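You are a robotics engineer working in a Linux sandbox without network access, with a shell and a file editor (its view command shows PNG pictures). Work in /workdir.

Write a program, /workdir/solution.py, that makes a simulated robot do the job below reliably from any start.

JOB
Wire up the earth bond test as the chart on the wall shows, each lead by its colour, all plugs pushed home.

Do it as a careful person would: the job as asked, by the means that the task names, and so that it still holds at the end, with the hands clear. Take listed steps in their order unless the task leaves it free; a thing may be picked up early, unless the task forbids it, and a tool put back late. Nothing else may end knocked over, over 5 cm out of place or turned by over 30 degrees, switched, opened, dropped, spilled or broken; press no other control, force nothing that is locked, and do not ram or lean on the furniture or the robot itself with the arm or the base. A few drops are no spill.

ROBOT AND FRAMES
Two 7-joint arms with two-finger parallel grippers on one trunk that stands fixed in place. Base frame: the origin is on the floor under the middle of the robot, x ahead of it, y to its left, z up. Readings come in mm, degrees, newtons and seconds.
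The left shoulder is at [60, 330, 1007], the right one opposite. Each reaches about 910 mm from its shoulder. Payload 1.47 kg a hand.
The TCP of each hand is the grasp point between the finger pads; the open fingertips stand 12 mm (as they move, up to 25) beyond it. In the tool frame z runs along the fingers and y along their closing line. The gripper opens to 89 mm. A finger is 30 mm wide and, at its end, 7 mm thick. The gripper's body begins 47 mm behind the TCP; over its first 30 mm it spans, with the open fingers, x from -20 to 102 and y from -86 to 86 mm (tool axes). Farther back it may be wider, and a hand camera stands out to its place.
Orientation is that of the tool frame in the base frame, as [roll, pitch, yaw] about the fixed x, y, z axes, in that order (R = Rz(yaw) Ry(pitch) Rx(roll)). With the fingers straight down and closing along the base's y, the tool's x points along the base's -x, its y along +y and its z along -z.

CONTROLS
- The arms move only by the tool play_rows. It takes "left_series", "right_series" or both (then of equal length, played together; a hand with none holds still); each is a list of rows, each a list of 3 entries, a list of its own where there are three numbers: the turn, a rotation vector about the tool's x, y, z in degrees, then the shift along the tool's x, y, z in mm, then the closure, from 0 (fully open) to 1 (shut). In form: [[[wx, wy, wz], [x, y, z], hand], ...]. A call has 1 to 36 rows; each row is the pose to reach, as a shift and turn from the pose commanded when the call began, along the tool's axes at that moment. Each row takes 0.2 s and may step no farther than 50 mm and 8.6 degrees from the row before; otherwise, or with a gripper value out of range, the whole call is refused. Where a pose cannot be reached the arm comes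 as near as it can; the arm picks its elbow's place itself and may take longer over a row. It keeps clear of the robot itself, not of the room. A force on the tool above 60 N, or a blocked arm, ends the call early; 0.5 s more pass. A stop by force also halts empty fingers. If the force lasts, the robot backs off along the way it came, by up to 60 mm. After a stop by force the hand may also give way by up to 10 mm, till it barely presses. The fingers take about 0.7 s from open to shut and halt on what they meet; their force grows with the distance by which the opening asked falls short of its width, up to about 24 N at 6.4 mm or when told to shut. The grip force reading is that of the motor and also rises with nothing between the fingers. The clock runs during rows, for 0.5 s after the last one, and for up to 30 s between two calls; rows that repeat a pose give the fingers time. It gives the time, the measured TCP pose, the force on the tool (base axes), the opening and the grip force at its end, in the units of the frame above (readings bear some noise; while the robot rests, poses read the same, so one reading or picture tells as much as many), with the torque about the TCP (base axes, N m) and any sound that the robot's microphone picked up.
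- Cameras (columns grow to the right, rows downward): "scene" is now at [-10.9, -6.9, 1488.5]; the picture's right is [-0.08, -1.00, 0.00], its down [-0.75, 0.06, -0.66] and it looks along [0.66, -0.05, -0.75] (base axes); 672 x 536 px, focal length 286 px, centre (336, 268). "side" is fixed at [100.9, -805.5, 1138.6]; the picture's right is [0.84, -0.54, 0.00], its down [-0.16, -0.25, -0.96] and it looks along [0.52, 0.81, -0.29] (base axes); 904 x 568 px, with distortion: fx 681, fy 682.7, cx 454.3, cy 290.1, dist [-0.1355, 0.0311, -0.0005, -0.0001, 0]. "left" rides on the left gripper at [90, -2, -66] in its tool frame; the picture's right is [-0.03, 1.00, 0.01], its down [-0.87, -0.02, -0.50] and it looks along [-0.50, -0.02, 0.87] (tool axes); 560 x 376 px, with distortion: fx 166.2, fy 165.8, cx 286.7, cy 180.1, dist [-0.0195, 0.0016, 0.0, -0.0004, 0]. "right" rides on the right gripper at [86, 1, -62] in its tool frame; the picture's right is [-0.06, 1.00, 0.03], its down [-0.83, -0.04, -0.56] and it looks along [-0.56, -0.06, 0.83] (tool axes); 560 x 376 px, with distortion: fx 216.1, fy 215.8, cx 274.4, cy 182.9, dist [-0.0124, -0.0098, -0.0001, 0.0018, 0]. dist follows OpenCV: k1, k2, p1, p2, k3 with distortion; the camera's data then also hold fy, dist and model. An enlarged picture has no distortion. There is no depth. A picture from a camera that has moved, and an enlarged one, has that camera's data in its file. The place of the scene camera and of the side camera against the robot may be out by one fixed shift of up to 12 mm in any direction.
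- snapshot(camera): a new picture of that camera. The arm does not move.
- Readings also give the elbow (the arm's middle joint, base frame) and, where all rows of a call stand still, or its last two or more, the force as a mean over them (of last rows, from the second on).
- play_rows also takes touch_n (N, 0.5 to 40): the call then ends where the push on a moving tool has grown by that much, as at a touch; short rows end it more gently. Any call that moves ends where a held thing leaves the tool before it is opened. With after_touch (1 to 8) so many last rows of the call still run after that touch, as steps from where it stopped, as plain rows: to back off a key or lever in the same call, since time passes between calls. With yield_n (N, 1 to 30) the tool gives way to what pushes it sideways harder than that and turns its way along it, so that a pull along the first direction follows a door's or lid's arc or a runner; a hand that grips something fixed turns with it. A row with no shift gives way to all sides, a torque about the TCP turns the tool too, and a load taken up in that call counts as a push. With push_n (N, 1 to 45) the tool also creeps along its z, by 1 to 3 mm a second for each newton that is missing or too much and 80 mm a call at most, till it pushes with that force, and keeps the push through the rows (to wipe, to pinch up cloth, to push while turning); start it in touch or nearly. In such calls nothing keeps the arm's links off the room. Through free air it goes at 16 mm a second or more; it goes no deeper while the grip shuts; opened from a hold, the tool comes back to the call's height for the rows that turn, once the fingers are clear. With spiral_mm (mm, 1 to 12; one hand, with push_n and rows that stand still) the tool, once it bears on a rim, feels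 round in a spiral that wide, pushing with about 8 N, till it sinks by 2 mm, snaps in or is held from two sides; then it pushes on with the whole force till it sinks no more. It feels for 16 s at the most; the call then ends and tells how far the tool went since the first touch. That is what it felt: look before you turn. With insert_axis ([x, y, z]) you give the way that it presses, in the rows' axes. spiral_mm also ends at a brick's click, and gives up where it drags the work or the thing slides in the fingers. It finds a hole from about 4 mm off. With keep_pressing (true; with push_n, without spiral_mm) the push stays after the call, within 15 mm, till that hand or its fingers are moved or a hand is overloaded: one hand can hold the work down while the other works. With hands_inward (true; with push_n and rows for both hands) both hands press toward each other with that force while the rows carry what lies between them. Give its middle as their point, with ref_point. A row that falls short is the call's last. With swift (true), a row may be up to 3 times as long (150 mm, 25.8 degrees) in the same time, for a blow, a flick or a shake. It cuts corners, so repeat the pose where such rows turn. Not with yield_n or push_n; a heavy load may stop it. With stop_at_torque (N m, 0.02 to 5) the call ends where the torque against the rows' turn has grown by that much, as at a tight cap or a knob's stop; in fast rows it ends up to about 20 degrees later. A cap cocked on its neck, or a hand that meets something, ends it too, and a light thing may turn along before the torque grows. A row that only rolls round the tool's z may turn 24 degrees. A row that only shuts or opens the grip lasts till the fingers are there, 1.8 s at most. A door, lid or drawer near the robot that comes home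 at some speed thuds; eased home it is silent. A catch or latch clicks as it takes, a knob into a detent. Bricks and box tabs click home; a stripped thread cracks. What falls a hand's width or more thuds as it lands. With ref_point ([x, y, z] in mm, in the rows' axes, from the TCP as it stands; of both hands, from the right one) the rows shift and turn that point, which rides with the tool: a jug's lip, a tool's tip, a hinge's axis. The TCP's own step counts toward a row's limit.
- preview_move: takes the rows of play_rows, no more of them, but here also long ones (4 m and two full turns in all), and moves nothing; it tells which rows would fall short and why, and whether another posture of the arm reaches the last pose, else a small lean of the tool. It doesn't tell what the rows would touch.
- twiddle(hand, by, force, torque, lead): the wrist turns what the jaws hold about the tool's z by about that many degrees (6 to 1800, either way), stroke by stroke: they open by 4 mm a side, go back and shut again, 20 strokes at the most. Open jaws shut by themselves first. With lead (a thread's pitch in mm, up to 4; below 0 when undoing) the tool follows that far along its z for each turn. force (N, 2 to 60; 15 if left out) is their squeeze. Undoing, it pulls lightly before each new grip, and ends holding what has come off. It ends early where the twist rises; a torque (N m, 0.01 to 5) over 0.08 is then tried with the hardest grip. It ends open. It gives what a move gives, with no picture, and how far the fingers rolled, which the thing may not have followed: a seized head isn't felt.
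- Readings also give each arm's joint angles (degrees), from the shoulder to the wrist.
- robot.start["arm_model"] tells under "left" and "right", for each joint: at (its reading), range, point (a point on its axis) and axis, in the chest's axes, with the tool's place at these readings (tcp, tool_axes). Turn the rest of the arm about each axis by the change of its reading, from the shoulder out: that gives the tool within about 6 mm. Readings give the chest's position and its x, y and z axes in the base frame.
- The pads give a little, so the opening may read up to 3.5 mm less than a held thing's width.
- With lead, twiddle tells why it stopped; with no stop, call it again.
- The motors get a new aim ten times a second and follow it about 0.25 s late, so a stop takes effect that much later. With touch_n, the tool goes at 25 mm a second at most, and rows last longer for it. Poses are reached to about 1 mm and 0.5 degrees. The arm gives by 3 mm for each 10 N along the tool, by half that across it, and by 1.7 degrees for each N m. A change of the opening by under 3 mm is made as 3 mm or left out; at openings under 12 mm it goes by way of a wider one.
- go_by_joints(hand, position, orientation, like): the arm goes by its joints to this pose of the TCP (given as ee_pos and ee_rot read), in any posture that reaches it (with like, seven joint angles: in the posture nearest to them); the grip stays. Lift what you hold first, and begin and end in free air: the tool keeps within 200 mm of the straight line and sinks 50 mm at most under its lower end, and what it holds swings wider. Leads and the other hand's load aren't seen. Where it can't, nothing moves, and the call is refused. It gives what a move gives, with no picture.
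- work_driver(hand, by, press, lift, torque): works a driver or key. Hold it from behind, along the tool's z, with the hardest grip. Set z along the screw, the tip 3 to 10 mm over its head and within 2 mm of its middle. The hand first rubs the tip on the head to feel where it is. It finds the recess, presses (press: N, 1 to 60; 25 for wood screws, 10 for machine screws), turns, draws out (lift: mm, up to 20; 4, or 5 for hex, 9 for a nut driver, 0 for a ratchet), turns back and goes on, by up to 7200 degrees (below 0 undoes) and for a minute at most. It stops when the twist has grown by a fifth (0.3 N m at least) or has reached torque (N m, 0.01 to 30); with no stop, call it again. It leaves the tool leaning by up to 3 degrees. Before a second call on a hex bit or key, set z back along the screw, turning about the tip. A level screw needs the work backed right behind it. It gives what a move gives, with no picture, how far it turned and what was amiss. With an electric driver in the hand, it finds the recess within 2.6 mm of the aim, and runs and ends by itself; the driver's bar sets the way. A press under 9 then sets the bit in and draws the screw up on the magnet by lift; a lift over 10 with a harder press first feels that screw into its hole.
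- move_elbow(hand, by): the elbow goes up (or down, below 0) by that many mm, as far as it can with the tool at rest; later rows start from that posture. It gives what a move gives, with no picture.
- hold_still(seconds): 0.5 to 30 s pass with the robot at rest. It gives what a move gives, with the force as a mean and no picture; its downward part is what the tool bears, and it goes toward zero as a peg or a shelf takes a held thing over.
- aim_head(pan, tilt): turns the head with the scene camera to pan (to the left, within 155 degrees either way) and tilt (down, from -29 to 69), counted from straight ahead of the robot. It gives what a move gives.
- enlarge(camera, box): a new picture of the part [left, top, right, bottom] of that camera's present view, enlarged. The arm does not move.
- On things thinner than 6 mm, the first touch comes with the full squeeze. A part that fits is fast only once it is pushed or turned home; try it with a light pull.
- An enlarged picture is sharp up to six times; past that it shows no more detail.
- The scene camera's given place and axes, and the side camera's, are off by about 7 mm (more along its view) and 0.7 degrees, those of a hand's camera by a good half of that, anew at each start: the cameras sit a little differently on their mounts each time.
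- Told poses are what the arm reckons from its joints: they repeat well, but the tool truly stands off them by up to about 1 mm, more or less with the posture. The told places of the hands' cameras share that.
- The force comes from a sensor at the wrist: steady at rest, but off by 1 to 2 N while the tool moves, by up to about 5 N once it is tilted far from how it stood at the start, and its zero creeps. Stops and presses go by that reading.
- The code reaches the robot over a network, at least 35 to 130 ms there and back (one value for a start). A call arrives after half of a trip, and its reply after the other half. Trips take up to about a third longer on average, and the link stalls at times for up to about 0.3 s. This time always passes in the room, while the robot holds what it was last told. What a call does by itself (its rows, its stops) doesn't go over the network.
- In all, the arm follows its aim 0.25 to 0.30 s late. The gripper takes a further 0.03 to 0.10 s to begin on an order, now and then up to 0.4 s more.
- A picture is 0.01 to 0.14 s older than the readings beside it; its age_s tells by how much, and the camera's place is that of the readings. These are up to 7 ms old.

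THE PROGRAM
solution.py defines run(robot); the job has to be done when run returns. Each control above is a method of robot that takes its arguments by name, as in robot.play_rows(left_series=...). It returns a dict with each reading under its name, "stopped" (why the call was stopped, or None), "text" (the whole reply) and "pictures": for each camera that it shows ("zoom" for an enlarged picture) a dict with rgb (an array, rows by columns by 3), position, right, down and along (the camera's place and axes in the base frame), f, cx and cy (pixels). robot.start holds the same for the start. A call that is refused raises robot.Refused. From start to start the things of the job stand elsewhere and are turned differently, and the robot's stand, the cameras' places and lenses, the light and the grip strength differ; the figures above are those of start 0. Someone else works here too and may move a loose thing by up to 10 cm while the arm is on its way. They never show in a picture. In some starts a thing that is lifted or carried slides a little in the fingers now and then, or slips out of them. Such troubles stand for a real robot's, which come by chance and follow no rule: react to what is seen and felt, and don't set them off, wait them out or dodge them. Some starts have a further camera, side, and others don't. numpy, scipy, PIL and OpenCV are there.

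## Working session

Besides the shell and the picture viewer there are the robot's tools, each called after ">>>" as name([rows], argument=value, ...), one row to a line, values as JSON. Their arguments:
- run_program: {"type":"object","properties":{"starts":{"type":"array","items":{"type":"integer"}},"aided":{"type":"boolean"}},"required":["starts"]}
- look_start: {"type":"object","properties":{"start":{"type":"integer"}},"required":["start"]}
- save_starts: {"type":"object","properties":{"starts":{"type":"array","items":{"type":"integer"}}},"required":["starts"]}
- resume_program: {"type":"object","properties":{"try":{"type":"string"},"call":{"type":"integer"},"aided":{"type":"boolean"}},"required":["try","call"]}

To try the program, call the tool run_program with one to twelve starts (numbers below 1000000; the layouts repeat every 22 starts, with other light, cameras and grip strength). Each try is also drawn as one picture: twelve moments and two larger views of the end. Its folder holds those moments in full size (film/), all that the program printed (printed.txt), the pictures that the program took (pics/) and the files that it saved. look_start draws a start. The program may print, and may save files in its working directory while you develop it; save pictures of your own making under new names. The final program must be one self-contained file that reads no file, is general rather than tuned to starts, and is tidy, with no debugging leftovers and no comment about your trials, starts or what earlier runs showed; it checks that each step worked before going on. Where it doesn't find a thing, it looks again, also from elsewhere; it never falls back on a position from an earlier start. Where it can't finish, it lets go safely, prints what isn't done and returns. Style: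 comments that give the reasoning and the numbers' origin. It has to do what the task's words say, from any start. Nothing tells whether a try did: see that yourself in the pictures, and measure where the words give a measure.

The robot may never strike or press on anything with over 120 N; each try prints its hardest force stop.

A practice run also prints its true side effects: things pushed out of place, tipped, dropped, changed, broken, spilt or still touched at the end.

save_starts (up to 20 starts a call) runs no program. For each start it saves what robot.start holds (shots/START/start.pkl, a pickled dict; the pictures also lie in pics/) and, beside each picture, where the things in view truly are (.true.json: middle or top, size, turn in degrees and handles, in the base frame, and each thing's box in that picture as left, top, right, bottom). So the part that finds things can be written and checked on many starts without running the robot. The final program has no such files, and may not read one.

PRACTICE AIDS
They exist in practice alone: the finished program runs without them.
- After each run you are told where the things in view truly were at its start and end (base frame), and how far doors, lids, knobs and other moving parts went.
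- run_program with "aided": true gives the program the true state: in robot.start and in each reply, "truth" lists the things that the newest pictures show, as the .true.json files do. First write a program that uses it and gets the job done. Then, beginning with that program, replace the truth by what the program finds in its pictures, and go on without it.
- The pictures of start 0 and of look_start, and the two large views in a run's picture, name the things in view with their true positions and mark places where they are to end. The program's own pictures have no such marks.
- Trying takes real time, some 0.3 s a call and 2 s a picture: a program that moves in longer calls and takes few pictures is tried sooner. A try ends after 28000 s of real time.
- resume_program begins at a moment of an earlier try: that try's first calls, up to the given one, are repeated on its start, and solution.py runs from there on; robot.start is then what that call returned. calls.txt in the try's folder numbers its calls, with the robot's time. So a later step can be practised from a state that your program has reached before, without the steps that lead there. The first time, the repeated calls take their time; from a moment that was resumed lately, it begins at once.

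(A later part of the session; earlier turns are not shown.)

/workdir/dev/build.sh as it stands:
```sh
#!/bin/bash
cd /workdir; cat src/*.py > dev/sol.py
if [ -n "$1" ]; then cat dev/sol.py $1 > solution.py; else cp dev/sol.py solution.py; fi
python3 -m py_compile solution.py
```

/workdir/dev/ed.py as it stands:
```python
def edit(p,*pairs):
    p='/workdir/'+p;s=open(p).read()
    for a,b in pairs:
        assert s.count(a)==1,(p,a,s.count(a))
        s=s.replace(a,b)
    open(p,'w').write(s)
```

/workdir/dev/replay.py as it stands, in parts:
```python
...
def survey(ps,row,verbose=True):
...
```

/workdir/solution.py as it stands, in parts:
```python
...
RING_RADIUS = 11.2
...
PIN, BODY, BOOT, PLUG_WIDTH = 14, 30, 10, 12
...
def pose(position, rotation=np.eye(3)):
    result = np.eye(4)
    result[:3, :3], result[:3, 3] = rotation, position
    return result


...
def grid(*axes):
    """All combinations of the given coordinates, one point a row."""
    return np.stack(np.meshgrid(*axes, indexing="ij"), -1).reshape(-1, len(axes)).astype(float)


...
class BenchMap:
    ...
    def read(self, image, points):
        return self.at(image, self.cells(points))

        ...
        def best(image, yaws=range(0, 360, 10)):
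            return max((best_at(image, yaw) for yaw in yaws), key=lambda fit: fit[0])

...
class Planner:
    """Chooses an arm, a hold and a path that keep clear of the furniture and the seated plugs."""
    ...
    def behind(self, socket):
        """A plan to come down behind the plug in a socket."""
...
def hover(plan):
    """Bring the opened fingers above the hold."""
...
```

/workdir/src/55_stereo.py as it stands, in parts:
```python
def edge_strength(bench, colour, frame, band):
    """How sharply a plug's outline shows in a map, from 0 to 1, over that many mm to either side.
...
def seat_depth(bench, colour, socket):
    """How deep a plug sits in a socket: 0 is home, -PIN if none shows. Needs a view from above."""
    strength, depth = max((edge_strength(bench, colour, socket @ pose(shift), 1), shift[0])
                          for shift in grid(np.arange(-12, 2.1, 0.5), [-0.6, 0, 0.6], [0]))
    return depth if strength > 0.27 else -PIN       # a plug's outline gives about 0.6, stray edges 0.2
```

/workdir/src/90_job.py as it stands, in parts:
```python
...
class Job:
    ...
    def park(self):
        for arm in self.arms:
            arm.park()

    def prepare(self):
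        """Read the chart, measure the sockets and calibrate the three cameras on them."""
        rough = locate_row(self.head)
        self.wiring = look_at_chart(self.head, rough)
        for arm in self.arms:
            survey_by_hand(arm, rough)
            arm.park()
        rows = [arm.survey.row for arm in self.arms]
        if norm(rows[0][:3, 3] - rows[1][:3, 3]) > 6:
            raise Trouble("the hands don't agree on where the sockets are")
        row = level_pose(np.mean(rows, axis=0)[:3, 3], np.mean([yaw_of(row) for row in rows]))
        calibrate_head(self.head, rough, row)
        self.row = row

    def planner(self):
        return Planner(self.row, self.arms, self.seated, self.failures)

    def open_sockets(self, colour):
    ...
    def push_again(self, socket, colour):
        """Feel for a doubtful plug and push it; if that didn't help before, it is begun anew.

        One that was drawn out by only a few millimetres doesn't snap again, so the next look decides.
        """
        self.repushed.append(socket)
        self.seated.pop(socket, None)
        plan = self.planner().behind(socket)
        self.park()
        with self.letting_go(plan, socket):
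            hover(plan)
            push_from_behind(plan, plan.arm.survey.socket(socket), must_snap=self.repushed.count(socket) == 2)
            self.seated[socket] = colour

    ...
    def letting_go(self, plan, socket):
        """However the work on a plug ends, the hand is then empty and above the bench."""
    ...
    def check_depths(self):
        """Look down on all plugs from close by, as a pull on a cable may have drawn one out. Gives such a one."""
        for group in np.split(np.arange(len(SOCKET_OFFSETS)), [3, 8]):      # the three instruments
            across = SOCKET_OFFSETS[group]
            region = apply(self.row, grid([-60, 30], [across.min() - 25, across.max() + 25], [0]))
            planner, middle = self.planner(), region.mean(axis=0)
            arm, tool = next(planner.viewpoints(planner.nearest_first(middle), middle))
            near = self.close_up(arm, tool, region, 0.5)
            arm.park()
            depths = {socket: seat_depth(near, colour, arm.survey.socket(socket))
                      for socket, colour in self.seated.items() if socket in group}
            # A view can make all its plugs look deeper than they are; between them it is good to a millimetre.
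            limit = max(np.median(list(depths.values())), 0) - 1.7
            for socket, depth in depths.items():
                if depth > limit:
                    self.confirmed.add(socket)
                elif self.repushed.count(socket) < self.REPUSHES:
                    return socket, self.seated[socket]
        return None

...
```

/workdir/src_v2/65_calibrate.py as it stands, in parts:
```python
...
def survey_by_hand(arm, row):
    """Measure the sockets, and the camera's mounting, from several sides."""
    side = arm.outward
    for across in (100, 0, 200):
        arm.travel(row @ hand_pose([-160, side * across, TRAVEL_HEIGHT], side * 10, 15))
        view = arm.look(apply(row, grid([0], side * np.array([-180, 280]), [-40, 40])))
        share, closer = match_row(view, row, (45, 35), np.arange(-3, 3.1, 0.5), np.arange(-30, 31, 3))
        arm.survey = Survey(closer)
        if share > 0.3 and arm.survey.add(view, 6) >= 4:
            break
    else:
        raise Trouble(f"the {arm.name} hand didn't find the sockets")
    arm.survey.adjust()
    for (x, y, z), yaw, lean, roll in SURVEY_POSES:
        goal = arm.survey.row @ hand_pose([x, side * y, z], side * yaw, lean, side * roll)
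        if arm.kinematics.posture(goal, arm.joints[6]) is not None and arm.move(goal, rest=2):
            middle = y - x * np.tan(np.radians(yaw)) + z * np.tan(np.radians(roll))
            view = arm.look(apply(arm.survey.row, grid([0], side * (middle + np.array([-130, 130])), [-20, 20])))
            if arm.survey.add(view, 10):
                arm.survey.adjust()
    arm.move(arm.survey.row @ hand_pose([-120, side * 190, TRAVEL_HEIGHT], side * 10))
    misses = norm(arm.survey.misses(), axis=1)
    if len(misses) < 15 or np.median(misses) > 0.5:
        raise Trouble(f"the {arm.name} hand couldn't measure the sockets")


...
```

```bash
cd /workdir && cp -r src src_v3 && cp solution.py dev/solution_v3.py && ls src && grep -ln "def seat_depth" src/* && grep -ln "def survey_by_hand" src/* && grep -ln "def check_depths" src/* && cat dev/ed.py && cat dev/tail_dbg.py
```

```text
00_head.py
05_constants.py
10_geometry.py
20_kinematics.py
25_hand.py
30_view.py
35_colour.py
40_sockets.py
45_chart.py
50_map.py
55_stereo.py
60_arm.py
65_calibrate.py
70_plan.py
80_skills.py
90_job.py
src/55_stereo.py
src/65_calibrate.py
src/90_job.py
def edit(p,*pairs):
    p='/workdir/'+p;s=open(p).read()
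    for a,b in pairs:
        assert s.count(a)==1,(p,a,s.count(a))
        s=s.replace(a,b)
    open(p,'w').write(s)


# ================= debugging
import pickle,time,traceback
np.set_printoptions(precision=1,suppress=True,linewidth=220)
_LOG=[];_S={'t':0,'n':0,'truth':None,'job':None,'calls':0,'k':0}
def _log(*a):
    _LOG.append(f"[{_S['calls']} {_S['t']:.0f}s] "+' '.join(str(x) for x in a));open('log.txt','w').write('\n'.join(_LOG)+'\n')
class _R:
    def __init__(s,r): s._r=r;s.start=r.start;s.Refused=r.Refused
    def __getattr__(s,n):
        f=getattr(s._r,n)
        def g(**k):
            r=f(**k);_S['calls']+=1;_S['t']=r.get('time',_S['t'])
            if r.get('truth'): _S['truth']=r['truth']
            _S['last']=r
            if n in('play_rows','go_by_joints'):
                ex=[l[:150] for l in r['text'].split('\n') if not l.startswith(('stops so far','left_','right_','chest','head pan','time')) and 'joints allow' not in l and 'as much as was asked' not in l and l!='heard: snap']
                if ex: _log('   ',n,ex)
            return r
        return g
def _true(c=None):
    out=[]
    for t in _S['truth'] or []:
        if 'plug' in t['name'] and (c is None or t['name'].startswith(c)): out.append((t['name'].split()[0],np.array(t['centre']),t.get('yaw',0)+90,t.get('tilt',0)))
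    return out
def _near(p,c=None):
    T=_true(c)
    return min(T,key=lambda x:norm(x[1]-p)) if T else None
def _wrap(o,n,before=None,after=None):
    f=getattr(o,n) if not isinstance(o,dict) else o[n]
    def g(*a,**k):
        if before: before(*a,**k)
        try: r=f(*a,**k)
        except Trouble as e:
            if n in('step','push_again','prepare','check_depths'): _log('TROUBLE',e)
            raise
        if after: after(r,*a,**k)
        return r
    if isinstance(o,dict): o[n]=g
    else: setattr(o,n,g)
def _dump(v): return dict(rgb=cv2.imencode('.png',v.rgb.astype(np.uint8))[1],f=v.focal,cx=v.centre[0]+.5,cy=v.centre[1]+.5,position=v.frame[:3,3],right=v.frame[:3,0],down=v.frame[:3,1],along=v.frame[:3,2])
def _map(r,self,views,*a):
    if len(views)==2: _S['n']+=1;_S['k']=0
    else: _S['k']+=1
    pickle.dump(([_dump(v) for v in views],a,dict(_S['job'].seated),_S['truth']),open(f"m{_S['n']:02d}{'fnopqrstuvwxyz'[_S['k']]}.pkl",'wb'))
_wrap(BenchMap,'__init__',after=_map)
_wrap(Job,'__init__',after=lambda r,s,*a:_S.update(job=s))
def _loc(p): return within(_S['job'].row,p).round()
def _state(s):
    pickle.dump(dict(row=s.row,wiring=s.wiring,seated=s.seated,sv=[(c.survey.row,c.survey.correction,c.survey.deviations) for c in [s.head,*s.arms]]),open(f"state{_S['calls']}.pkl",'wb'))
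def _ov(far,s,*a):
    _state(s)
    o=[f"{i}{'S' if i in s.seated else 'O'}:{v:.2f}" for c in s.wiring for i in s.wiring[c] for v in [sticks_in(far,c,s.head.survey.socket(i))] if (v<1.05 if i in s.seated else v>0.6)]
    if o: _log("  seats?",*o)
_wrap(Job,'overview',after=_ov)
_wrap(Job,'choose',after=lambda r,s,far,plugs:_log(f"#{_S['n']}",r[0].colour,_loc(r[0].middle),round(yaw_of(r[0].frame)),'->',r[1].socket,'HIDDEN'*r[0].hidden,'|',' '.join(f"{c[:3]}"+''.join(f" {p.quality:.2f}" for p in g) for c,g in plugs.items())))
def _insp(r,*a):
    p,holds=r;t=_near(p.middle,p.colour)
    _log('  seen lying',p.lying,f'pitch {pitch_of(p.frame):.0f}','' if t is None else f"err {within(p.frame,t[1])+[13,0,0]} {wrap(t[2]-yaw_of(p.frame)):.0f} tilt {t[3]}",' '.join(f"{h.back:.0f}:{h.clutter:.1f}" for h in holds))
_wrap(Job,'inspect',after=_insp)
_wrap(globals(),'pick',before=lambda p:_log('  plan',p.arm.name,'PLUG' if p.plugging else f'MOVE to {_loc(p.carry[-1][:3,3])}','back',p.hold.back,'lean',round(np.degrees(np.arccos(-p.approach[-1][2,2]))),'yaw',round(yaw_of(p.approach[-1])%360-180),round(yaw_of(p.carry[-1])%360-180)))
_wrap(globals(),'lower',after=lambda r,*a:_S.update(h=r))
def _inhand(arm):
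    t=_near(apply(arm.tool,[0,0,20]))
    return f"gap {arm.gap}"+('' if t is None else f" inhand {within(arm.tool,t[1])} tilt {t[3]}")
_wrap(globals(),'pick',after=lambda r,p:_log(f"  picked h {_S['h']:.1f}",_inhand(p.arm)))
_wrap(globals(),'carry',after=lambda r,p:_log('  carried',_inhand(p.arm),p.arm.force))
_tr=[]
def _mv(r,arm,*a,**k):
    I=_S.get('ins')
    if I and k.get('speed')==8: _tr.append(f"{I.depth():.1f}/{-I.load()[0][0]:.0f}"+(f"y{I.load()[0][1]:.0f}" if abs(I.load()[0][1])>1.5 else '')+(f"M{I.load()[1][1]*10:.0f},{I.load()[1][2]*10:.0f}" if norm(I.load()[1][1:])>.15 else '')+('*' if 'snap' in arm.heard else ''))
_wrap(Arm,'move',after=_mv)
_wrap(Insertion,'__init__',after=lambda r,s,*a:(_S.update(ins=s,h0=s.held),_tr.append('|')))
def _end(s,arm):
    I=_S.get('ins')
    if I:
        t=_near(I.socket[:3,3]);_log('  ins',f"p{_S.get('pr',0)}",' '.join(_tr),'turn',turn_vector((I.held@inv(_S['h0']))[:3,:3])[1:],'' if t is None else f"true {within(I.socket,t[1])+[13,0,0]}")
    _S['ins']=None;_tr.clear();_S['pr']=0
_wrap(Job,'withdraw',before=_end)
_wrap(Insertion,'caught',after=lambda r,s:_S.update(pr=_S.get('pr',0)+(not r)))
_wrap(globals(),'seat_depth',after=lambda r,*a:_S.setdefault('dp',[]).append(float(r)))
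_wrap(Job,'check_depths',after=lambda r,s:_log('DEPTHS',*_S.pop('dp')))
_wrap(Job,'step');_wrap(Job,'prepare');_wrap(Job,'push_again',before=lambda s,*a:_log('FINISH',a))
_run=run
def run(robot):
    try: _run(_R(robot))
    except Exception: _log(traceback.format_exc());raise
    j=_S['job'];print('seated',len(j.seated),'maps',_S['n'])
    if _S['truth']: _log('END',' '.join(f"{within(S,t[1])[0]+13:.1f}" if norm(t[1]-S[:3,3])<30 else 'MISSING' for c in j.wiring for i in j.wiring[c] for S in [j.head.survey.socket(i)] for t in [_near(S[:3,3],c)]))
```

```bash
cd /workdir/dev && python3 - <<'E'
from ed import edit
edit('src/55_stereo.py',('''    strength, depth = max((edge_strength(bench, colour, socket @ pose(shift), 1), shift[0])
                          for shift in grid(np.arange(-12, 2.1, 0.5), [-0.6, 0, 0.6], [0]))
    return depth if strength > 0.27 else -PIN       # a plug's outline gives about 0.6, stray edges 0.2
''','''    def best(depths, band):
        return max((edge_strength(bench, colour, socket @ pose(shift), band), shift[0])
                   for shift in grid(depths, np.arange(-1, 1.1, 0.5), [0]))

    strength, depth = best(np.arange(-12, 2.1, 0.5), 1)
    if strength < 0.27:         # a plug's outline gives about 0.6, stray edges 0.2
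        return -PIN
    return best(depth + np.arange(-2, 2.1, 0.25), 0.5)[1]
'''))
edit('src/65_calibrate.py',('''    misses = norm(arm.survey.misses(), axis=1)
    if len(misses) < 15 or np.median(misses) > 0.5:
''','''    # The arm itself stands up to about 1 mm off its told poses; only more than that means a wrong fit.
    misses = norm(arm.survey.misses(), axis=1)
    if len(misses) < 15 or np.median(misses) > 1.2:
'''))
edit('src/90_job.py',
('''        if norm(rows[0][:3, 3] - rows[1][:3, 3]) > 6:
''','''        if norm(rows[0][:3, 3] - rows[1][:3, 3]) > RING_RADIUS:
'''),
('''    def planner(self):
        return Planner(self.row, self.arms, self.seated, self.failures)
''','''    def planner(self, handled=None):
        """A planner that keeps clear of all seated plugs but the one to be handled."""
        return Planner(self.row, self.arms, set(self.seated) - {handled}, self.failures)
'''),
('''        self.seated.pop(socket, None)
        plan = self.planner().behind(socket)
        self.park()
        with self.letting_go(plan, socket):
            hover(plan)
''','''        plan = self.planner(handled=socket).behind(socket)
        self.park()
        with self.letting_go(plan, socket):
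            hover(plan)
            self.seated.pop(socket, None)
'''),
('''            # A view can make all its plugs look deeper than they are; between them it is good to a millimetre.
            limit = max(np.median(list(depths.values())), 0) - 1.7
            for socket, depth in depths.items():
                if depth > limit:
''','''            # A view can shift all its plugs alike by over a millimetre; between them it is good to half of one.
            # A plug that looks only a little short of its neighbours gets one more push to make sure.
            usual = sorted(depths.values())[len(depths) // 2]
            for socket, depth in depths.items():
                if depth > max(usual, 0) - 1.7 and (depth > usual - 0.9 or socket in self.repushed):
'''))
E
cd .. && dev/build.sh dev/tail_dbg.py && python3 -c "import ast;ast.parse(open('solution.py').read())"
```

```text
(no output)
```

>>> run_program(starts=[1015,1031], aided=true)

```text
start 1015: the program ran to its end; ended at 1082 s after 615 calls; force stops 3, the hardest at 109 N; side effects: none; picture: runs/026_start1015/film.png
truly, at the start (base frame, mm): green lead middle [444.0, 283.0, 750.0]; green plug middle [552.0, 358.0, 754.0], turned -71.0 degrees; green plug middle [521.0, 264.0, 754.0], turned -42.0 degrees; red lead middle [497.0, 145.0, 756.0]; red plug middle [525.0, 88.0, 754.0], turned -170.0 degrees; red plug middle [591.0, 65.0, 755.0], turned -132.0 degrees; black lead middle [461.0, -75.0, 750.0]; black plug middle [551.0, -14.0, 754.0], turned -71.0 degrees; black plug middle [569.0, -67.0, 754.0], turned -71.0 degrees; yellow lead middle [378.0, -53.0, 751.0]; yellow plug middle [442.0, -64.0, 754.0], turned -147.0 degrees; yellow plug middle [482.0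, -93.0, 754.0], turned -83.0 degrees; blue lead middle [509.0, -276.0, 750.0]; blue plug middle [568.0, -318.0, 754.0], turned -157.0 degrees; blue plug middle [577.0, -393.0, 754.0], turned -151.0 degrees
truly, at the end (base frame, mm): green lead middle [500.0, 148.0, 767.0]; green plug middle [594.0, 228.0, 791.0], turned -87.0 degrees; green plug middle [604.0, 64.0, 791.0], turned -87.0 degrees; red lead middle [508.0, 82.0, 771.0]; red plug middle [596.0, 188.0, 791.0], turned -86.0 degrees; red plug middle [608.0, -16.0, 791.0], turned -87.0 degrees; black lead middle [519.0, 73.0, 777.0]; black plug middle [599.0, 148.0, 791.0], turned -87.0 degrees; black plug middle [610.0, -56.0, 791.0], turned 93.0 degrees; yellow lead middle [518.0, -81.0, 770.0]; yellow plug middle [606.0, 23.0, 791.0], turned -86.0 degrees; yellow plug middle [617.0, -181.0, 791.0], turned -87.0 degrees; blue lead middle [514.0, -169.0, 767.0]; blue plug middle [613.0, -96.0, 791.0], turned -87.0 degrees; blue plug middle [620.0, -221.0, 791.0], turned -87.0 degrees; round brush middle [398.0, -632.0, 797.0], turned -87.0 degrees
Trying again: the lead is caught.
Trying again: something is under the fingers.
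Trying again: the left arm was stopped on its way.
Trying again: the left arm was stopped on its way.
All five leads are plugged in as the chart shows.
seated 10 maps 22

start 1031: the program ran to its end; ended at 791 s after 480 calls; force stops 0; side effects: none; picture: runs/026_start1031/film.png
truly, at the start (base frame, mm): green lead middle [570.0, 296.0, 747.0]; green plug middle [631.0, 366.0, 751.0], turned -51.0 degrees; green plug middle [676.0, 344.0, 751.0], turned -55.0 degrees; red lead middle [420.0, 196.0, 747.0]; red plug middle [530.0, 219.0, 751.0], turned -101.0 degrees; red plug middle [513.0, 111.0, 751.0], turned -122.0 degrees; black lead middle [443.0, 20.0, 747.0]; black plug middle [516.0, 56.0, 751.0], turned -124.0 degrees; black plug middle [566.0, -9.0, 751.0], turned -89.0 degrees; yellow lead middle [409.0, -106.0, 747.0]; yellow plug middle [536.0, -145.0, 751.0], turned -115.0 degrees; yellow plug middle [446.0, -203.0, 751.0], turned -136.0 degrees; blue lead middle [434.0, -337.0, 747.0]; blue plug middle [524.0, -330.0, 751.0], turned -138.0 degrees; blue plug middle [517.0, -458.0, 751.0], turned -141.0 degrees
truly, at the end (base frame, mm): green lead middle [497.0, 103.0, 763.0]; green plug middle [603.0, 175.0, 788.0], turned -94.0 degrees; green plug middle [591.0, 10.0, 788.0], turned -95.0 degrees; red lead middle [497.0, 37.0, 763.0]; red plug middle [600.0, 135.0, 788.0], turned -94.0 degrees; red plug middle [585.0, -69.0, 788.0], turned -95.0 degrees; black lead middle [495.0, -10.0, 763.0]; black plug middle [597.0, 95.0, 788.0], turned -94.0 degrees; black plug middle [582.0, -109.0, 788.0], turned -94.0 degrees; yellow lead middle [484.0, -123.0, 763.0]; yellow plug middle [588.0, -30.0, 788.0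], turned -94.0 degrees; yellow plug middle [573.0, -234.0, 788.0], turned -94.0 degrees; blue lead middle [472.0, -214.0, 764.0]; blue plug middle [580.0, -149.0, 788.0], turned -94.0 degrees; blue plug middle [571.0, -274.0, 788.0], turned -94.0 degrees; cleaner bottle middle [450.0, -653.0, 800.0], turned -93.0 degrees
All five leads are plugged in as the chart shows.
seated 10 maps 14
```

```bash
cd /workdir && python3 dev/brief.py 026 80; grep -h "plan\|ins\|carried" runs/026_start1031/log.txt | cut -c1-230
```

```text
1015: 1K 2Km60 3Km60 4K[-12/-11]m90 5K 6Ym70 <play_rows ['stopped in row 2 (right hand): the held thing left the tool; the com> <TROUBLE the lead is caught> 7Ym80 8Y(p1)9N 9Y <TROUBLE something is under the fingers> 10Ym4 11Y 12Rm70 13R 14Rm12 <play_rows ['stopped in row 3 (left hand): the force on the tool passed its limit> <go_by_joints ['stopped (left hand): the force on the tool passed its limit at 92> <go_by_joints ['stopped (left hand): the force on the tool passed its limit at 10> 15Rm60 16R 17G 18G 19B 20B <DEPTHS -0.25 1.5 1.25> <FINISH (2, 'black')> <play_rows ['stopped in row 2 (left hand): the arm was blocked; the commanded pos>(p0)40N!nosnap <DEPTHS 1.5 1.25 1.0 0.0 0.0 0.0 0.0 0.0 0.25 0.25> <END -0.5 0.0 -0.8 -0.6 -0.1 -0.9 -0.3 -1.1 -0.2 -0.4>
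1031: 1Km60 2K 3K 4Y 5Y 6Rm60 7B 8B 9R 10R 11G[-9/0](p2)26N 12G <DEPTHS 1.75 2.25 2.5 0.0 0.0 0.0 -0.25 -1.25> <FINISH (3, 'green')> <play_rows ['stopped in row 3 (left hand): the arm was blocked; the commanded pos>(p0)41N!nosnap <DEPTHS 1.0 1.5 2.25 0.25 0.25 0.0 0.0 0.25 0.0 0.25> <END -0.5 -0.5 -0.6 -0.7 -0.7 -0.9 -0.6 -0.8 0.1 0.1>
[61 80s]   plan right MOVE to [-149.   45.   51.] back 60 lean 8 yaw 19 14
[69 97s]   carried gap 2.7 inhand [-28.9 -11.9  59.1] tilt 41 [ 0.1 -0.2 -0.5]
[80 117s]   plan right PLUG back 20 lean 8 yaw -28 -4
[89 138s]   carried gap 12.1 inhand [-7.5 -0.1 23.1] tilt 89 [ 0.   0.  -0.9]
[100 153s]   ins p0 | -5.9/1 -5.9/0y-5 -6.0/0 -6.0/5y-2 -5.9/10y-3 -5.5/12y-2 -2.6/12y-2* -1.3/16y-3 turn [-0.5 -0.3] true [-0.9  0.3 -0. ]
[110 170s]   plan left PLUG back 20 lean 8 yaw -7 -4
[119 189s]   carried gap 12.1 inhand [-5.4  1.6 22.7] tilt 90 [ 0.  -0.3  0. ]
[131 206s]   ins p0 | -3.9/-0 -3.9/-5y-3 -3.9/-1y2 -3.9/6y6 -3.6/11y5 -3.1/14y4 -0.8/13y2 1.1/14M-2,0* 1.2/22y3M-2,1 turn [-0.1  0.3] true [-1.   4.1 -1. ]
[141 222s]   plan right PLUG back 24 lean 8 yaw -24 -4
[150 243s]   carried gap 12.1 inhand [-10.3   0.6  23.7] tilt 90 [ 0.2 -0.5 -0.6]
[162 260s]   ins p0 | -4.7/-0 -4.8/-0y-5 -4.8/-1 -4.9/3y-2 -4.9/9y-3 -3.8/11y-3 -3.3/15y-3 0.1/12* 0.5/18y-3 turn [-0.2  0.1] true [-0.6 -0.3 -0.1]
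[172 275s]   plan right PLUG back 20 lean 8 yaw -67 -4
[181 296s]   carried gap 12.1 inhand [-6.2  0.6 23.5] tilt 89 [ 0.4  0.4 -0.7]
[193 314s]   ins p0 | -4.4/-0 -4.4/-1y-4 -4.5/-1 -4.4/5y-2 -4.4/10 -3.8/13 -1.0/13 0.7/13* 0.8/23y-2M-1,-1 turn [ 0.2 -0.1] true [-0.9  0.2  0. ]
[203 328s]   plan right MOVE to [-186.  195.   51.] back 60 lean 8 yaw -10 19
[211 345s]   carried gap 2.7 inhand [-34.3 -11.1  50.6] tilt 53 [-0.2 -0.2 -0.4]
[222 364s]   plan right PLUG back 20 lean 8 yaw -48 -4
[231 388s]   carried gap 12.1 inhand [-7.   0.2 23.4] tilt 90 [ 0.3 -0.6 -0.7]
[243 404s]   ins p0 | -4.5/0 -4.5/-0y-5 -4.5/-1 -4.5/5y-3 -4.4/10y-3 -3.7/12 -1.9/12 0.2/12* 0.3/23y-3 turn [ 0.2 -0.2] true [-0.   0.3 -0.1]
[253 418s]   plan right PLUG back 20 lean 8 yaw -67 -4
[262 439s]   carried gap 12.1 inhand [-6.6  0.3 23.8] tilt 90 [-0.1 -0.3 -0.5]
[274 456s]   ins p0 | -4.5/-1 -4.5/-3y-3 -4.5/-0 -4.6/4 -4.5/8 -3.7/13y-2 -1.7/12 0.3/13* 0.4/23y-2 turn [-0.4  0.1] true [-0. -0. -0.]
[284 469s]   plan left PLUG back 20 lean 8 yaw -20 -4
[293 494s]   carried gap 12.1 inhand [-6.1  2.9 24. ] tilt 88 [ 0.2 -0.3  0. ]
[310 515s]   ins p0 | -7.6/-2 -10.9/1y-2 -9.5/4y2 -8.9/4y2 -8.5/5 -6.3/4 -5.1/7 -4.3/11y3 -3.9/14y3 -2.6/16y2 -2.5/19y2M-1,1 -1.3/18M-2,0 1.4/13y-2* 1.4/23y3M-1,-1 turn [-1.4  0.6] true [-0.4  3.5 -0.3]
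[320 530s]   plan left PLUG back 20 lean 8 yaw 61 -4
[329 549s]   carried gap 12.1 inhand [-7.6  1.9 24.2] tilt 90 [-0.4 -0.4  0. ]
[341 566s]   ins p0 | -5.8/-0 -5.8/-4y-4 -5.8/0 -5.6/5y3 -5.2/10y3 -4.6/12y2 -3.3/14 -1.1/13* -0.3/23y3 turn [-1.2  0.8] true [-0.5  3.8  0.1]
[351 580s]   plan left PLUG back 20 lean 1 yaw 32 -4
[361 612s]   carried gap 12.1 inhand [-7.8  2.4 26.3] tilt 102 [-0.2 -0.4  0.1]
[387 647s]   ins p2 | -14.8/0 -15.7/0 -14.8/1 -15.5/0 -10.4/-1 -10.5/-7y-6M1,3 -10.5/1y3 -10.4/4y3M0,2 -10.4/8y3 -10.4/13y4 -10.3/15y2 -10.2/19y2 -10.2/23y3 -10.2/25y3 -8.4/26 -6.7/26 1.5/16y-2 4.2/17* 4.3/26y2 turn [2.2 0.9] true
[397 661s]   plan left PLUG back 20 lean 8 yaw 65 -4
[406 680s]   carried gap 12.1 inhand [-7.   2.1 24.9] tilt 92 [-0.1 -0.8  0.3]
[420 698s]   ins p0 | -7.0/-4 -9.1/-3y-4 -9.0/2 -8.9/2y3 -7.9/4y2 -5.9/5 -5.1/8 -4.4/11 -2.5/12 0.2/11* 0.4/23y3 turn [0.5 0.4] true [-0.3  4.2 -0. ]
[461 757s]   ins p0 | -0.8/4y2 -0.8/8y2 -0.8/12 0.1/14 0.0/20y3 0.0/23y2 0.2/26y2 1.7/27 4.7/26 5.3/28 5.3/32y2 5.3/37y2 5.2/38y3 5.1/39y2M2,1 4.8/37 4.9/39 4.7/38 4.5/41y3M2,0 4.0/4 turn [4.1 0.7] true [-0.3  3.7  0.1]
```

```bash
cd /workdir; grep -n "" runs/026_start1015/log.txt | sed -n '/#13/,/#17/p' | cut -c1-330; echo ...; tail -8 runs/026_start1015/log.txt | cut -c1-420; ls runs/026_start1015 | tr '\n' ' '; ls runs/026_start1015/film; cat dev/resume.sh; cat dev/maps.py
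```

```text
65:[337 609s] #13 red [-207.  140.  -37.] 27 -> 1  | gre 0.49 0.44 red 0.55 0.53 blu 0.51 0.54
66:[340 614s]   seen lying True pitch 0 err [-1.4  0.1  0.5] -1 tilt 85 20:0.0 24:0.0 12:0.0 4:0.0 60:0.0 70:0.0 80:0.0 90:0.0
67:[340 614s]   plan left PLUG back 20 lean 8 yaw 27 3
68:[346 625s]   picked h 0.0 gap 12.2 inhand [-6.6 -0.5 22.6] tilt 85
69:[349 638s]   carried gap 12.2 inhand [-6.2  0.  22.7] tilt 85 [-0.3 -0.2 -0.9]
70:[364 657s]   ins p0 | -6.3/1 -6.4/-3y-5 -6.3/1 -5.9/5y2M-2,-1 -5.7/9y2 -5.2/12M-3,1 -4.4/11 -4.0/14 -3.6/18M-2,0 -1.9/19M-2,0 0.5/13* 0.5/22M-3,1 turn [-4.6 -0.2] true [-1.3  0.6 -0.9]
71:[371 665s] #14 red [-101.   97.  -37.] -27 -> 5  | gre 0.49 0.43 red 0.57 blu 0.51 0.54
72:[374 671s]   seen lying True pitch 0 err [-1.6 -1.  -0.5] 0 tilt 90 20:1.2 24:2.0 12:0.0 4:0.0 60:0.4 70:0.0 80:0.0 90:0.0 100:0.0 110:0.0 120:0.0 130:0.0 140:0.0 150:0.0 160:0.0 170:0.0 180:0.0 190:2.6
73:[374 671s]   plan left MOVE to [-131.  170.   51.] back 12 lean 8 yaw -27 3
74:[380 682s]   picked h 0.5 gap 12.2 inhand [ 2.5  0.  22.8] tilt 90
75:[383 689s]   carried gap 12.2 inhand [ 1.6  0.4 22.8] tilt 90 [ 5.  -1.3 -2.7]
76:[388 701s]     play_rows ['stopped in row 3 (left hand): the force on the tool passed its limit at 77 N (the readings are from after the stop); the commanded pose is now the mea']
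77:[389 702s]     go_by_joints ['stopped (left hand): the force on the tool passed its limit at 92 N (the readings are from after the stop); the commanded pose is now the measured one']
78:[390 703s]     go_by_joints ['stopped (left hand): the force on the tool passed its limit at 109 N (the readings are from after the stop); the commanded pose is now the measured on']
79:[393 706s] #15 red [-118.  163.  -37.] -4 -> 5  | gre 0.49 0.43 red 0.54 blu 0.51 0.53
80:[396 711s]   seen lying True pitch 0 err [-0.7  0.1 -0.5] -0 tilt 90 20:2.7 24:2.7 12:2.8 4:2.8 60:0.0 70:0.0 80:0.0 90:0.0 100:0.0 110:0.0 120:0.0 130:0.0 140:0.0 150:0.0 160:0.0 170:0.0 180:0.0 190:0.2
81:[396 711s]   plan left MOVE to [-227.   55.   51.] back 60 lean 8 yaw 18 25
82:[402 722s]   picked h 0.0 gap 2.9 inhand [-46.4  -5.9  29.2] tilt 90
83:[404 731s]   carried gap 2.9 inhand [-45.3  -5.7  33.6] tilt 81 [-0.3  0.  -0.9]
84:[412 744s] #16 red [-185.   38.  -37.] -41 -> 5  | gre 0.49 0.43 red 0.58 blu 0.51 0.53
85:[415 751s]   seen lying True pitch 0 err [ 0.8  0.1 -0.5] 0 tilt 90 20:0.0 24:0.0 12:0.0 4:0.0 60:0.0 70:0.0 80:0.0 90:0.0 100:0.0 110:0.0 120:0.0 130:0.0 140:0.0 150:0.0 160:0.0 170:0.0 180:0.1 190:0.1
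86:[415 751s]   plan right PLUG back 20 lean 8 yaw -41 3
87:[421 762s]   picked h 0.0 gap 12.2 inhand [-8.1  0.3 23.3] tilt 90
88:[424 774s]   carried gap 12.2 inhand [-7.9  0.2 23.7] tilt 90 [-0.6  0.1  0. ]
89:[436 791s]   ins p0 | -4.5/-1 -4.7/-1y-5 -4.7/-3 -4.6/4y-2 -4.7/8y-2 -4.2/12y-3 -2.8/12 -1.3/12* -0.3/22y-4M-3,0 turn [-0.5 -0.4] true [0.2 0.3 0.2]
90:[443 800s] #17 green [-86. 284. -37.] 45 -> 3  | gre 0.49 0.44 blu 0.52 0.54
...
[549 985s]   carried gap 12.2 inhand [-7.5  0.  23.2] tilt 90 [-0.6 -0.1  0.2]
[561 1002s]   ins p0 | -4.5/-1 -4.6/-3y-3 -4.6/-0 -4.6/5 -4.6/8 -2.9/12 -1.8/12 0.2/13* 0.2/24y-2M-2,-1 turn [-0.7  0.1] true [ 0.6 -0.2  0.5]
[572 1019s] DEPTHS -0.25 1.5 1.25
[572 1019s] FINISH (2, 'black')
[595 1046s]     play_rows ['stopped in row 2 (left hand): the arm was blocked; the commanded pose is now the measured one']
[596 1047s]   ins p0 | -0.2/4 -0.2/8y2 0.2/13y2 0.9/14y2 0.9/20 0.9/23 0.9/28y3 0.9/31y2M2,-0 0.9/33 1.3/36 3.4/37y2 4.5/38 4.6/40y2 4.4/39 4.4/40y2 4.2/40y2 4.0/4y2 turn [4.4 0.6] true [-1.3  0.9 -1.4]
[615 1082s] DEPTHS 1.5 1.25 1.0 0.0 0.0 0.0 0.0 0.0 0.25 0.25
[615 1082s] END -0.5 0.0 -0.8 -0.6 -0.1 -0.9 -0.3 -1.1 -0.2 -0.4
calls.txt film film.png log.txt m01f.pkl m01n.pkl m02f.pkl m02n.pkl m03f.pkl m03n.pkl m04f.pkl m04n.pkl m05f.pkl m05n.pkl m06f.pkl m06n.pkl m07f.pkl m07n.pkl m08f.pkl m08n.pkl m09f.pkl m09n.pkl m10f.pkl m10n.pkl m11f.pkl m11n.pkl m12f.pkl m12n.pkl m13f.pkl m13n.pkl m14f.pkl m14n.pkl m15f.pkl m15n.pkl m16f.pkl m16n.pkl m17f.pkl m17n.pkl m18f.pkl m18n.pkl m19f.pkl m19n.pkl m20f.pkl m20n.pkl m21f.pkl m21n.pkl m22f.pkl m22n.pkl m22o.pkl m22p.pkl pics printed.txt solution.py state109.pkl state128.pkl state147.pkl state178.pkl state197.pkl state216.pkl state249.pkl state262.pkl state282.pkl state318.pkl state337.pkl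 state371.pkl state393.pkl state412.pkl state443.pkl state476.pkl state507.pkl state537.pkl state568.pkl state58.pkl state603.pkl state90.pkl 00_0s.png
01_27s.png
02_67s.png
03_109s.png
04_161s.png
05_230s.png
06_369s.png
07_509s.png
08_673s.png
09_791s.png
10_928s.png
11_1082s.png
#!/bin/bash
# resume.sh RUN_startN call : go on with the job from a saved state
cd /workdir
python3 - "$1" "$2" > /tmp/tail_res.py <<'PY'
import sys,base64
b=base64.b64encode(open(f'/workdir/runs/{sys.argv[1]}/state{sys.argv[2]}.pkl','rb').read()).decode()
print(f'''
import base64
def _prep(s):
    st=pickle.loads(base64.b64decode("{b}"));s.row=st['row'];s.wiring=st['wiring'];s.seated=st['seated']
    for c,v in zip([s.head,*s.arms],st['sv']): c.survey.row,c.survey.correction,c.survey.deviations=v
Job.prepare=_prep
_run2=run
def run(robot):
    st=dict(pickle.loads(base64.b64decode("{base64.b64encode(__import__('pickle').dumps({k:v for k,v in __import__('pickle').load(open('/workdir/shots/0/start.pkl','rb')).items() if k=='arm_model'})).decode()}")),**robot.start)
    st['pictures']={{c:robot.snapshot(camera=c)['pictures'][c] for c in ('scene','left','right')}}
    robot.start=st;_run2(robot)
''')
PY
cat dev/tail_dbg.py $3 /tmp/tail_res.py > /tmp/tail_all.py; dev/build.sh /tmp/tail_all.py
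# usage: maps.py cols WxH run:name[:y0:y1] ...   f -> rectified head map, n -> hand picture, d -> drawn head map
from lib import *
from sol import *
cols=int(sys.argv[1]);w,h=map(int,sys.argv[2].split('x'));ims=[]
for a in sys.argv[3:]:
    r,n,*y=a.split(':');m=load_map(f'/workdir/runs/{r.replace("_","_start")}/m{int(n[:-1]):02d}{n[-1].replace("d","f")}.pkl')
    if n[-1] in 'nopqrs': im=m.views[0]['rgb'][::-1,::-1]
    else:
        im=m.rgb[::-1,::-1].astype(np.uint8) if n[-1]=='f' else draw_map(m,[p for c in COLOURS for p in m.plugs(c)])
        if y: c=int(np.clip(500-int(y[0]),260,740));im=im[100:,c-260:c+260]
    s=min(w/im.shape[1],h/im.shape[0]);im=cv2.resize(im,None,fx=s,fy=s,interpolation=cv2.INTER_AREA if s<1 else cv2.INTER_CUBIC)
    c=np.zeros((h,w,3),np.uint8);c[:im.shape[0],:im.shape[1]]=im[:h,:w];ims.append(c)
save('/workdir/view/a.png',mont(ims,cols,None,sys.argv[3:]))
```

```bash
cd /workdir && sed -n 379,393p runs/026_start1015/calls.txt && cat > solution.py <<'E'
import numpy as np
def run(robot):
    def show(r):
        print({k:r[k] for k in r if k.startswith('left_') and 'joint' not in k and 'elbow' not in k}, r.get('stopped'))
    show(robot.start)
    robot.snapshot(camera='left'); robot.snapshot(camera='scene')
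    robot.enlarge(camera='scene',box=[190,150,370,294])
    for i in range(5):
        r=robot.play_rows(left_series=[[[0,0,0],[0,0,-12],1-robot.start['left_finger_gap']/89]],touch_n=8); show(r)
        if r['stopped']: break
    robot.snapshot(camera='left'); robot.enlarge(camera='scene',box=[190,150,370,294])
    try: robot.snapshot(camera='side')
    except Exception as e: print(e)
E
```

```text
379 680.3 s play_rows
380 681.6 s play_rows
381 683.2 s play_rows
382 686.4 s play_rows
383 689.4 s play_rows
384 692.6 s play_rows
385 694.6 s play_rows
386 697.6 s play_rows
387 698.8 s play_rows
388 700.8 s play_rows
389 702.1 s go_by_joints
390 703.2 s go_by_joints
391 705.7 s go_by_joints
392 705.8 s enlarge
393 705.8 s enlarge
```

>>> resume_program(try="026_start1015", call=387, aided=true)

```text
start 1015: the program ran to its end; ended at 708 s after 11 calls; force stops 0; side effects: none; picture: runs/027_start1015/film.png
truly, at the start (base frame, mm): green lead middle [444.0, 283.0, 750.0]; green plug middle [552.0, 358.0, 754.0], turned -71.0 degrees; green plug middle [521.0, 264.0, 754.0], turned -42.0 degrees; red lead middle [497.0, 145.0, 756.0]; red plug middle [525.0, 88.0, 754.0], turned -170.0 degrees; red plug middle [591.0, 65.0, 755.0], turned -132.0 degrees; black lead middle [461.0, -75.0, 750.0]; black plug middle [551.0, -14.0, 754.0], turned -71.0 degrees; black plug middle [569.0, -67.0, 754.0], turned -71.0 degrees; yellow lead middle [378.0, -53.0, 751.0]; yellow plug middle [442.0, -64.0, 754.0], turned -147.0 degrees; yellow plug middle [482.0, -93.0, 754.0], turned -83.0 degrees; blue lead middle [509.0, -276.0, 750.0]; blue plug middle [568.0, -318.0, 754.0], turned -157.0 degrees; blue plug middle [577.0, -393.0, 754.0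], turned -151.0 degrees
truly, at the end (base frame, mm): green lead middle [444.0, 283.0, 750.0]; green plug middle [552.0, 358.0, 754.0], turned -71.0 degrees; green plug middle [521.0, 265.0, 754.0], turned -43.0 degrees; red lead middle [474.0, 154.0, 760.0]; red plug middle [593.0, 188.0, 792.0], turned -85.0 degrees; red plug middle [553.0, 67.0, 754.0], turned -121.0 degrees; black lead middle [557.0, 2.0, 764.0]; black plug middle [599.0, 148.0, 791.0], turned -87.0 degrees; black plug middle [617.0, -116.0, 756.0], turned 9.0 degrees; yellow lead middle [500.0, 78.0, 764.0]; yellow plug middle [523.0, 28.0, 758.0], turned 172.0 degrees; yellow plug middle [558.0, -37.0, 756.0], turned -143.0 degrees; blue lead middle [509.0, -276.0, 750.0]; blue plug middle [568.0, -318.0, 754.0], turned -157.0 degrees; blue plug middle [577.0, -393.0, 754.0], turned -151.0 degrees; round brush middle [398.0, -632.0, 797.0], turned -87.0 degrees
{'left_ee_pos': [488.3, 142.8, 862.6], 'left_ee_rot': [-179.8, 8.5, -176.8], 'left_force': [-0.3, 0.1, -0.8], 'left_wrist_torque': [0.01, -0.07, 0.0], 'left_finger_gap': 80.3, 'left_grasp_force': 0.0} None
{'left_ee_pos': [486.5, 142.6, 874.0], 'left_ee_rot': [-179.8, 8.5, -176.8], 'left_force': [-0.4, 0.0, -0.6], 'left_wrist_torque': [0.02, -0.08, 0.01], 'left_finger_gap': 80.3, 'left_grasp_force': 0.1} None
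{'left_ee_pos': [485.1, 142.9, 886.7], 'left_ee_rot': [-179.8, 8.5, -176.8], 'left_force': [-0.3, 0.1, -0.8], 'left_wrist_torque': [0.02, -0.06, 0.01], 'left_finger_gap': 80.3, 'left_grasp_force': 0.0} None
{'left_ee_pos': [483.5, 142.9, 898.2], 'left_ee_rot': [-179.8, 8.5, -176.8], 'left_force': [-0.4, 0.0, -0.5], 'left_wrist_torque': [0.02, -0.09, -0.01], 'left_finger_gap': 80.3, 'left_grasp_force': 0.0} None
{'left_ee_pos': [481.0, 143.0, 909.7], 'left_ee_rot': [-179.8, 8.5, -176.8], 'left_force': [-0.5, 0.0, -0.8], 'left_wrist_torque': [0.02, -0.1, 0.0], 'left_finger_gap': 80.3, 'left_grasp_force': 0.0} None
{'left_ee_pos': [479.0, 143.0, 922.2], 'left_ee_rot': [-179.8, 8.5, -176.8], 'left_force': [-0.2, 0.3, -0.9], 'left_wrist_torque': [0.0, -0.07, 0.01], 'left_finger_gap': 80.3, 'left_grasp_force': 0.0} None
```

```bash
cd /workdir && dev/build.sh && cd dev && python3 maps.py 2 760x560 026_1015:14f:90 026_1015:14n 026_1015:15f:90 026_1015:15n
```

```text
(no output)
```

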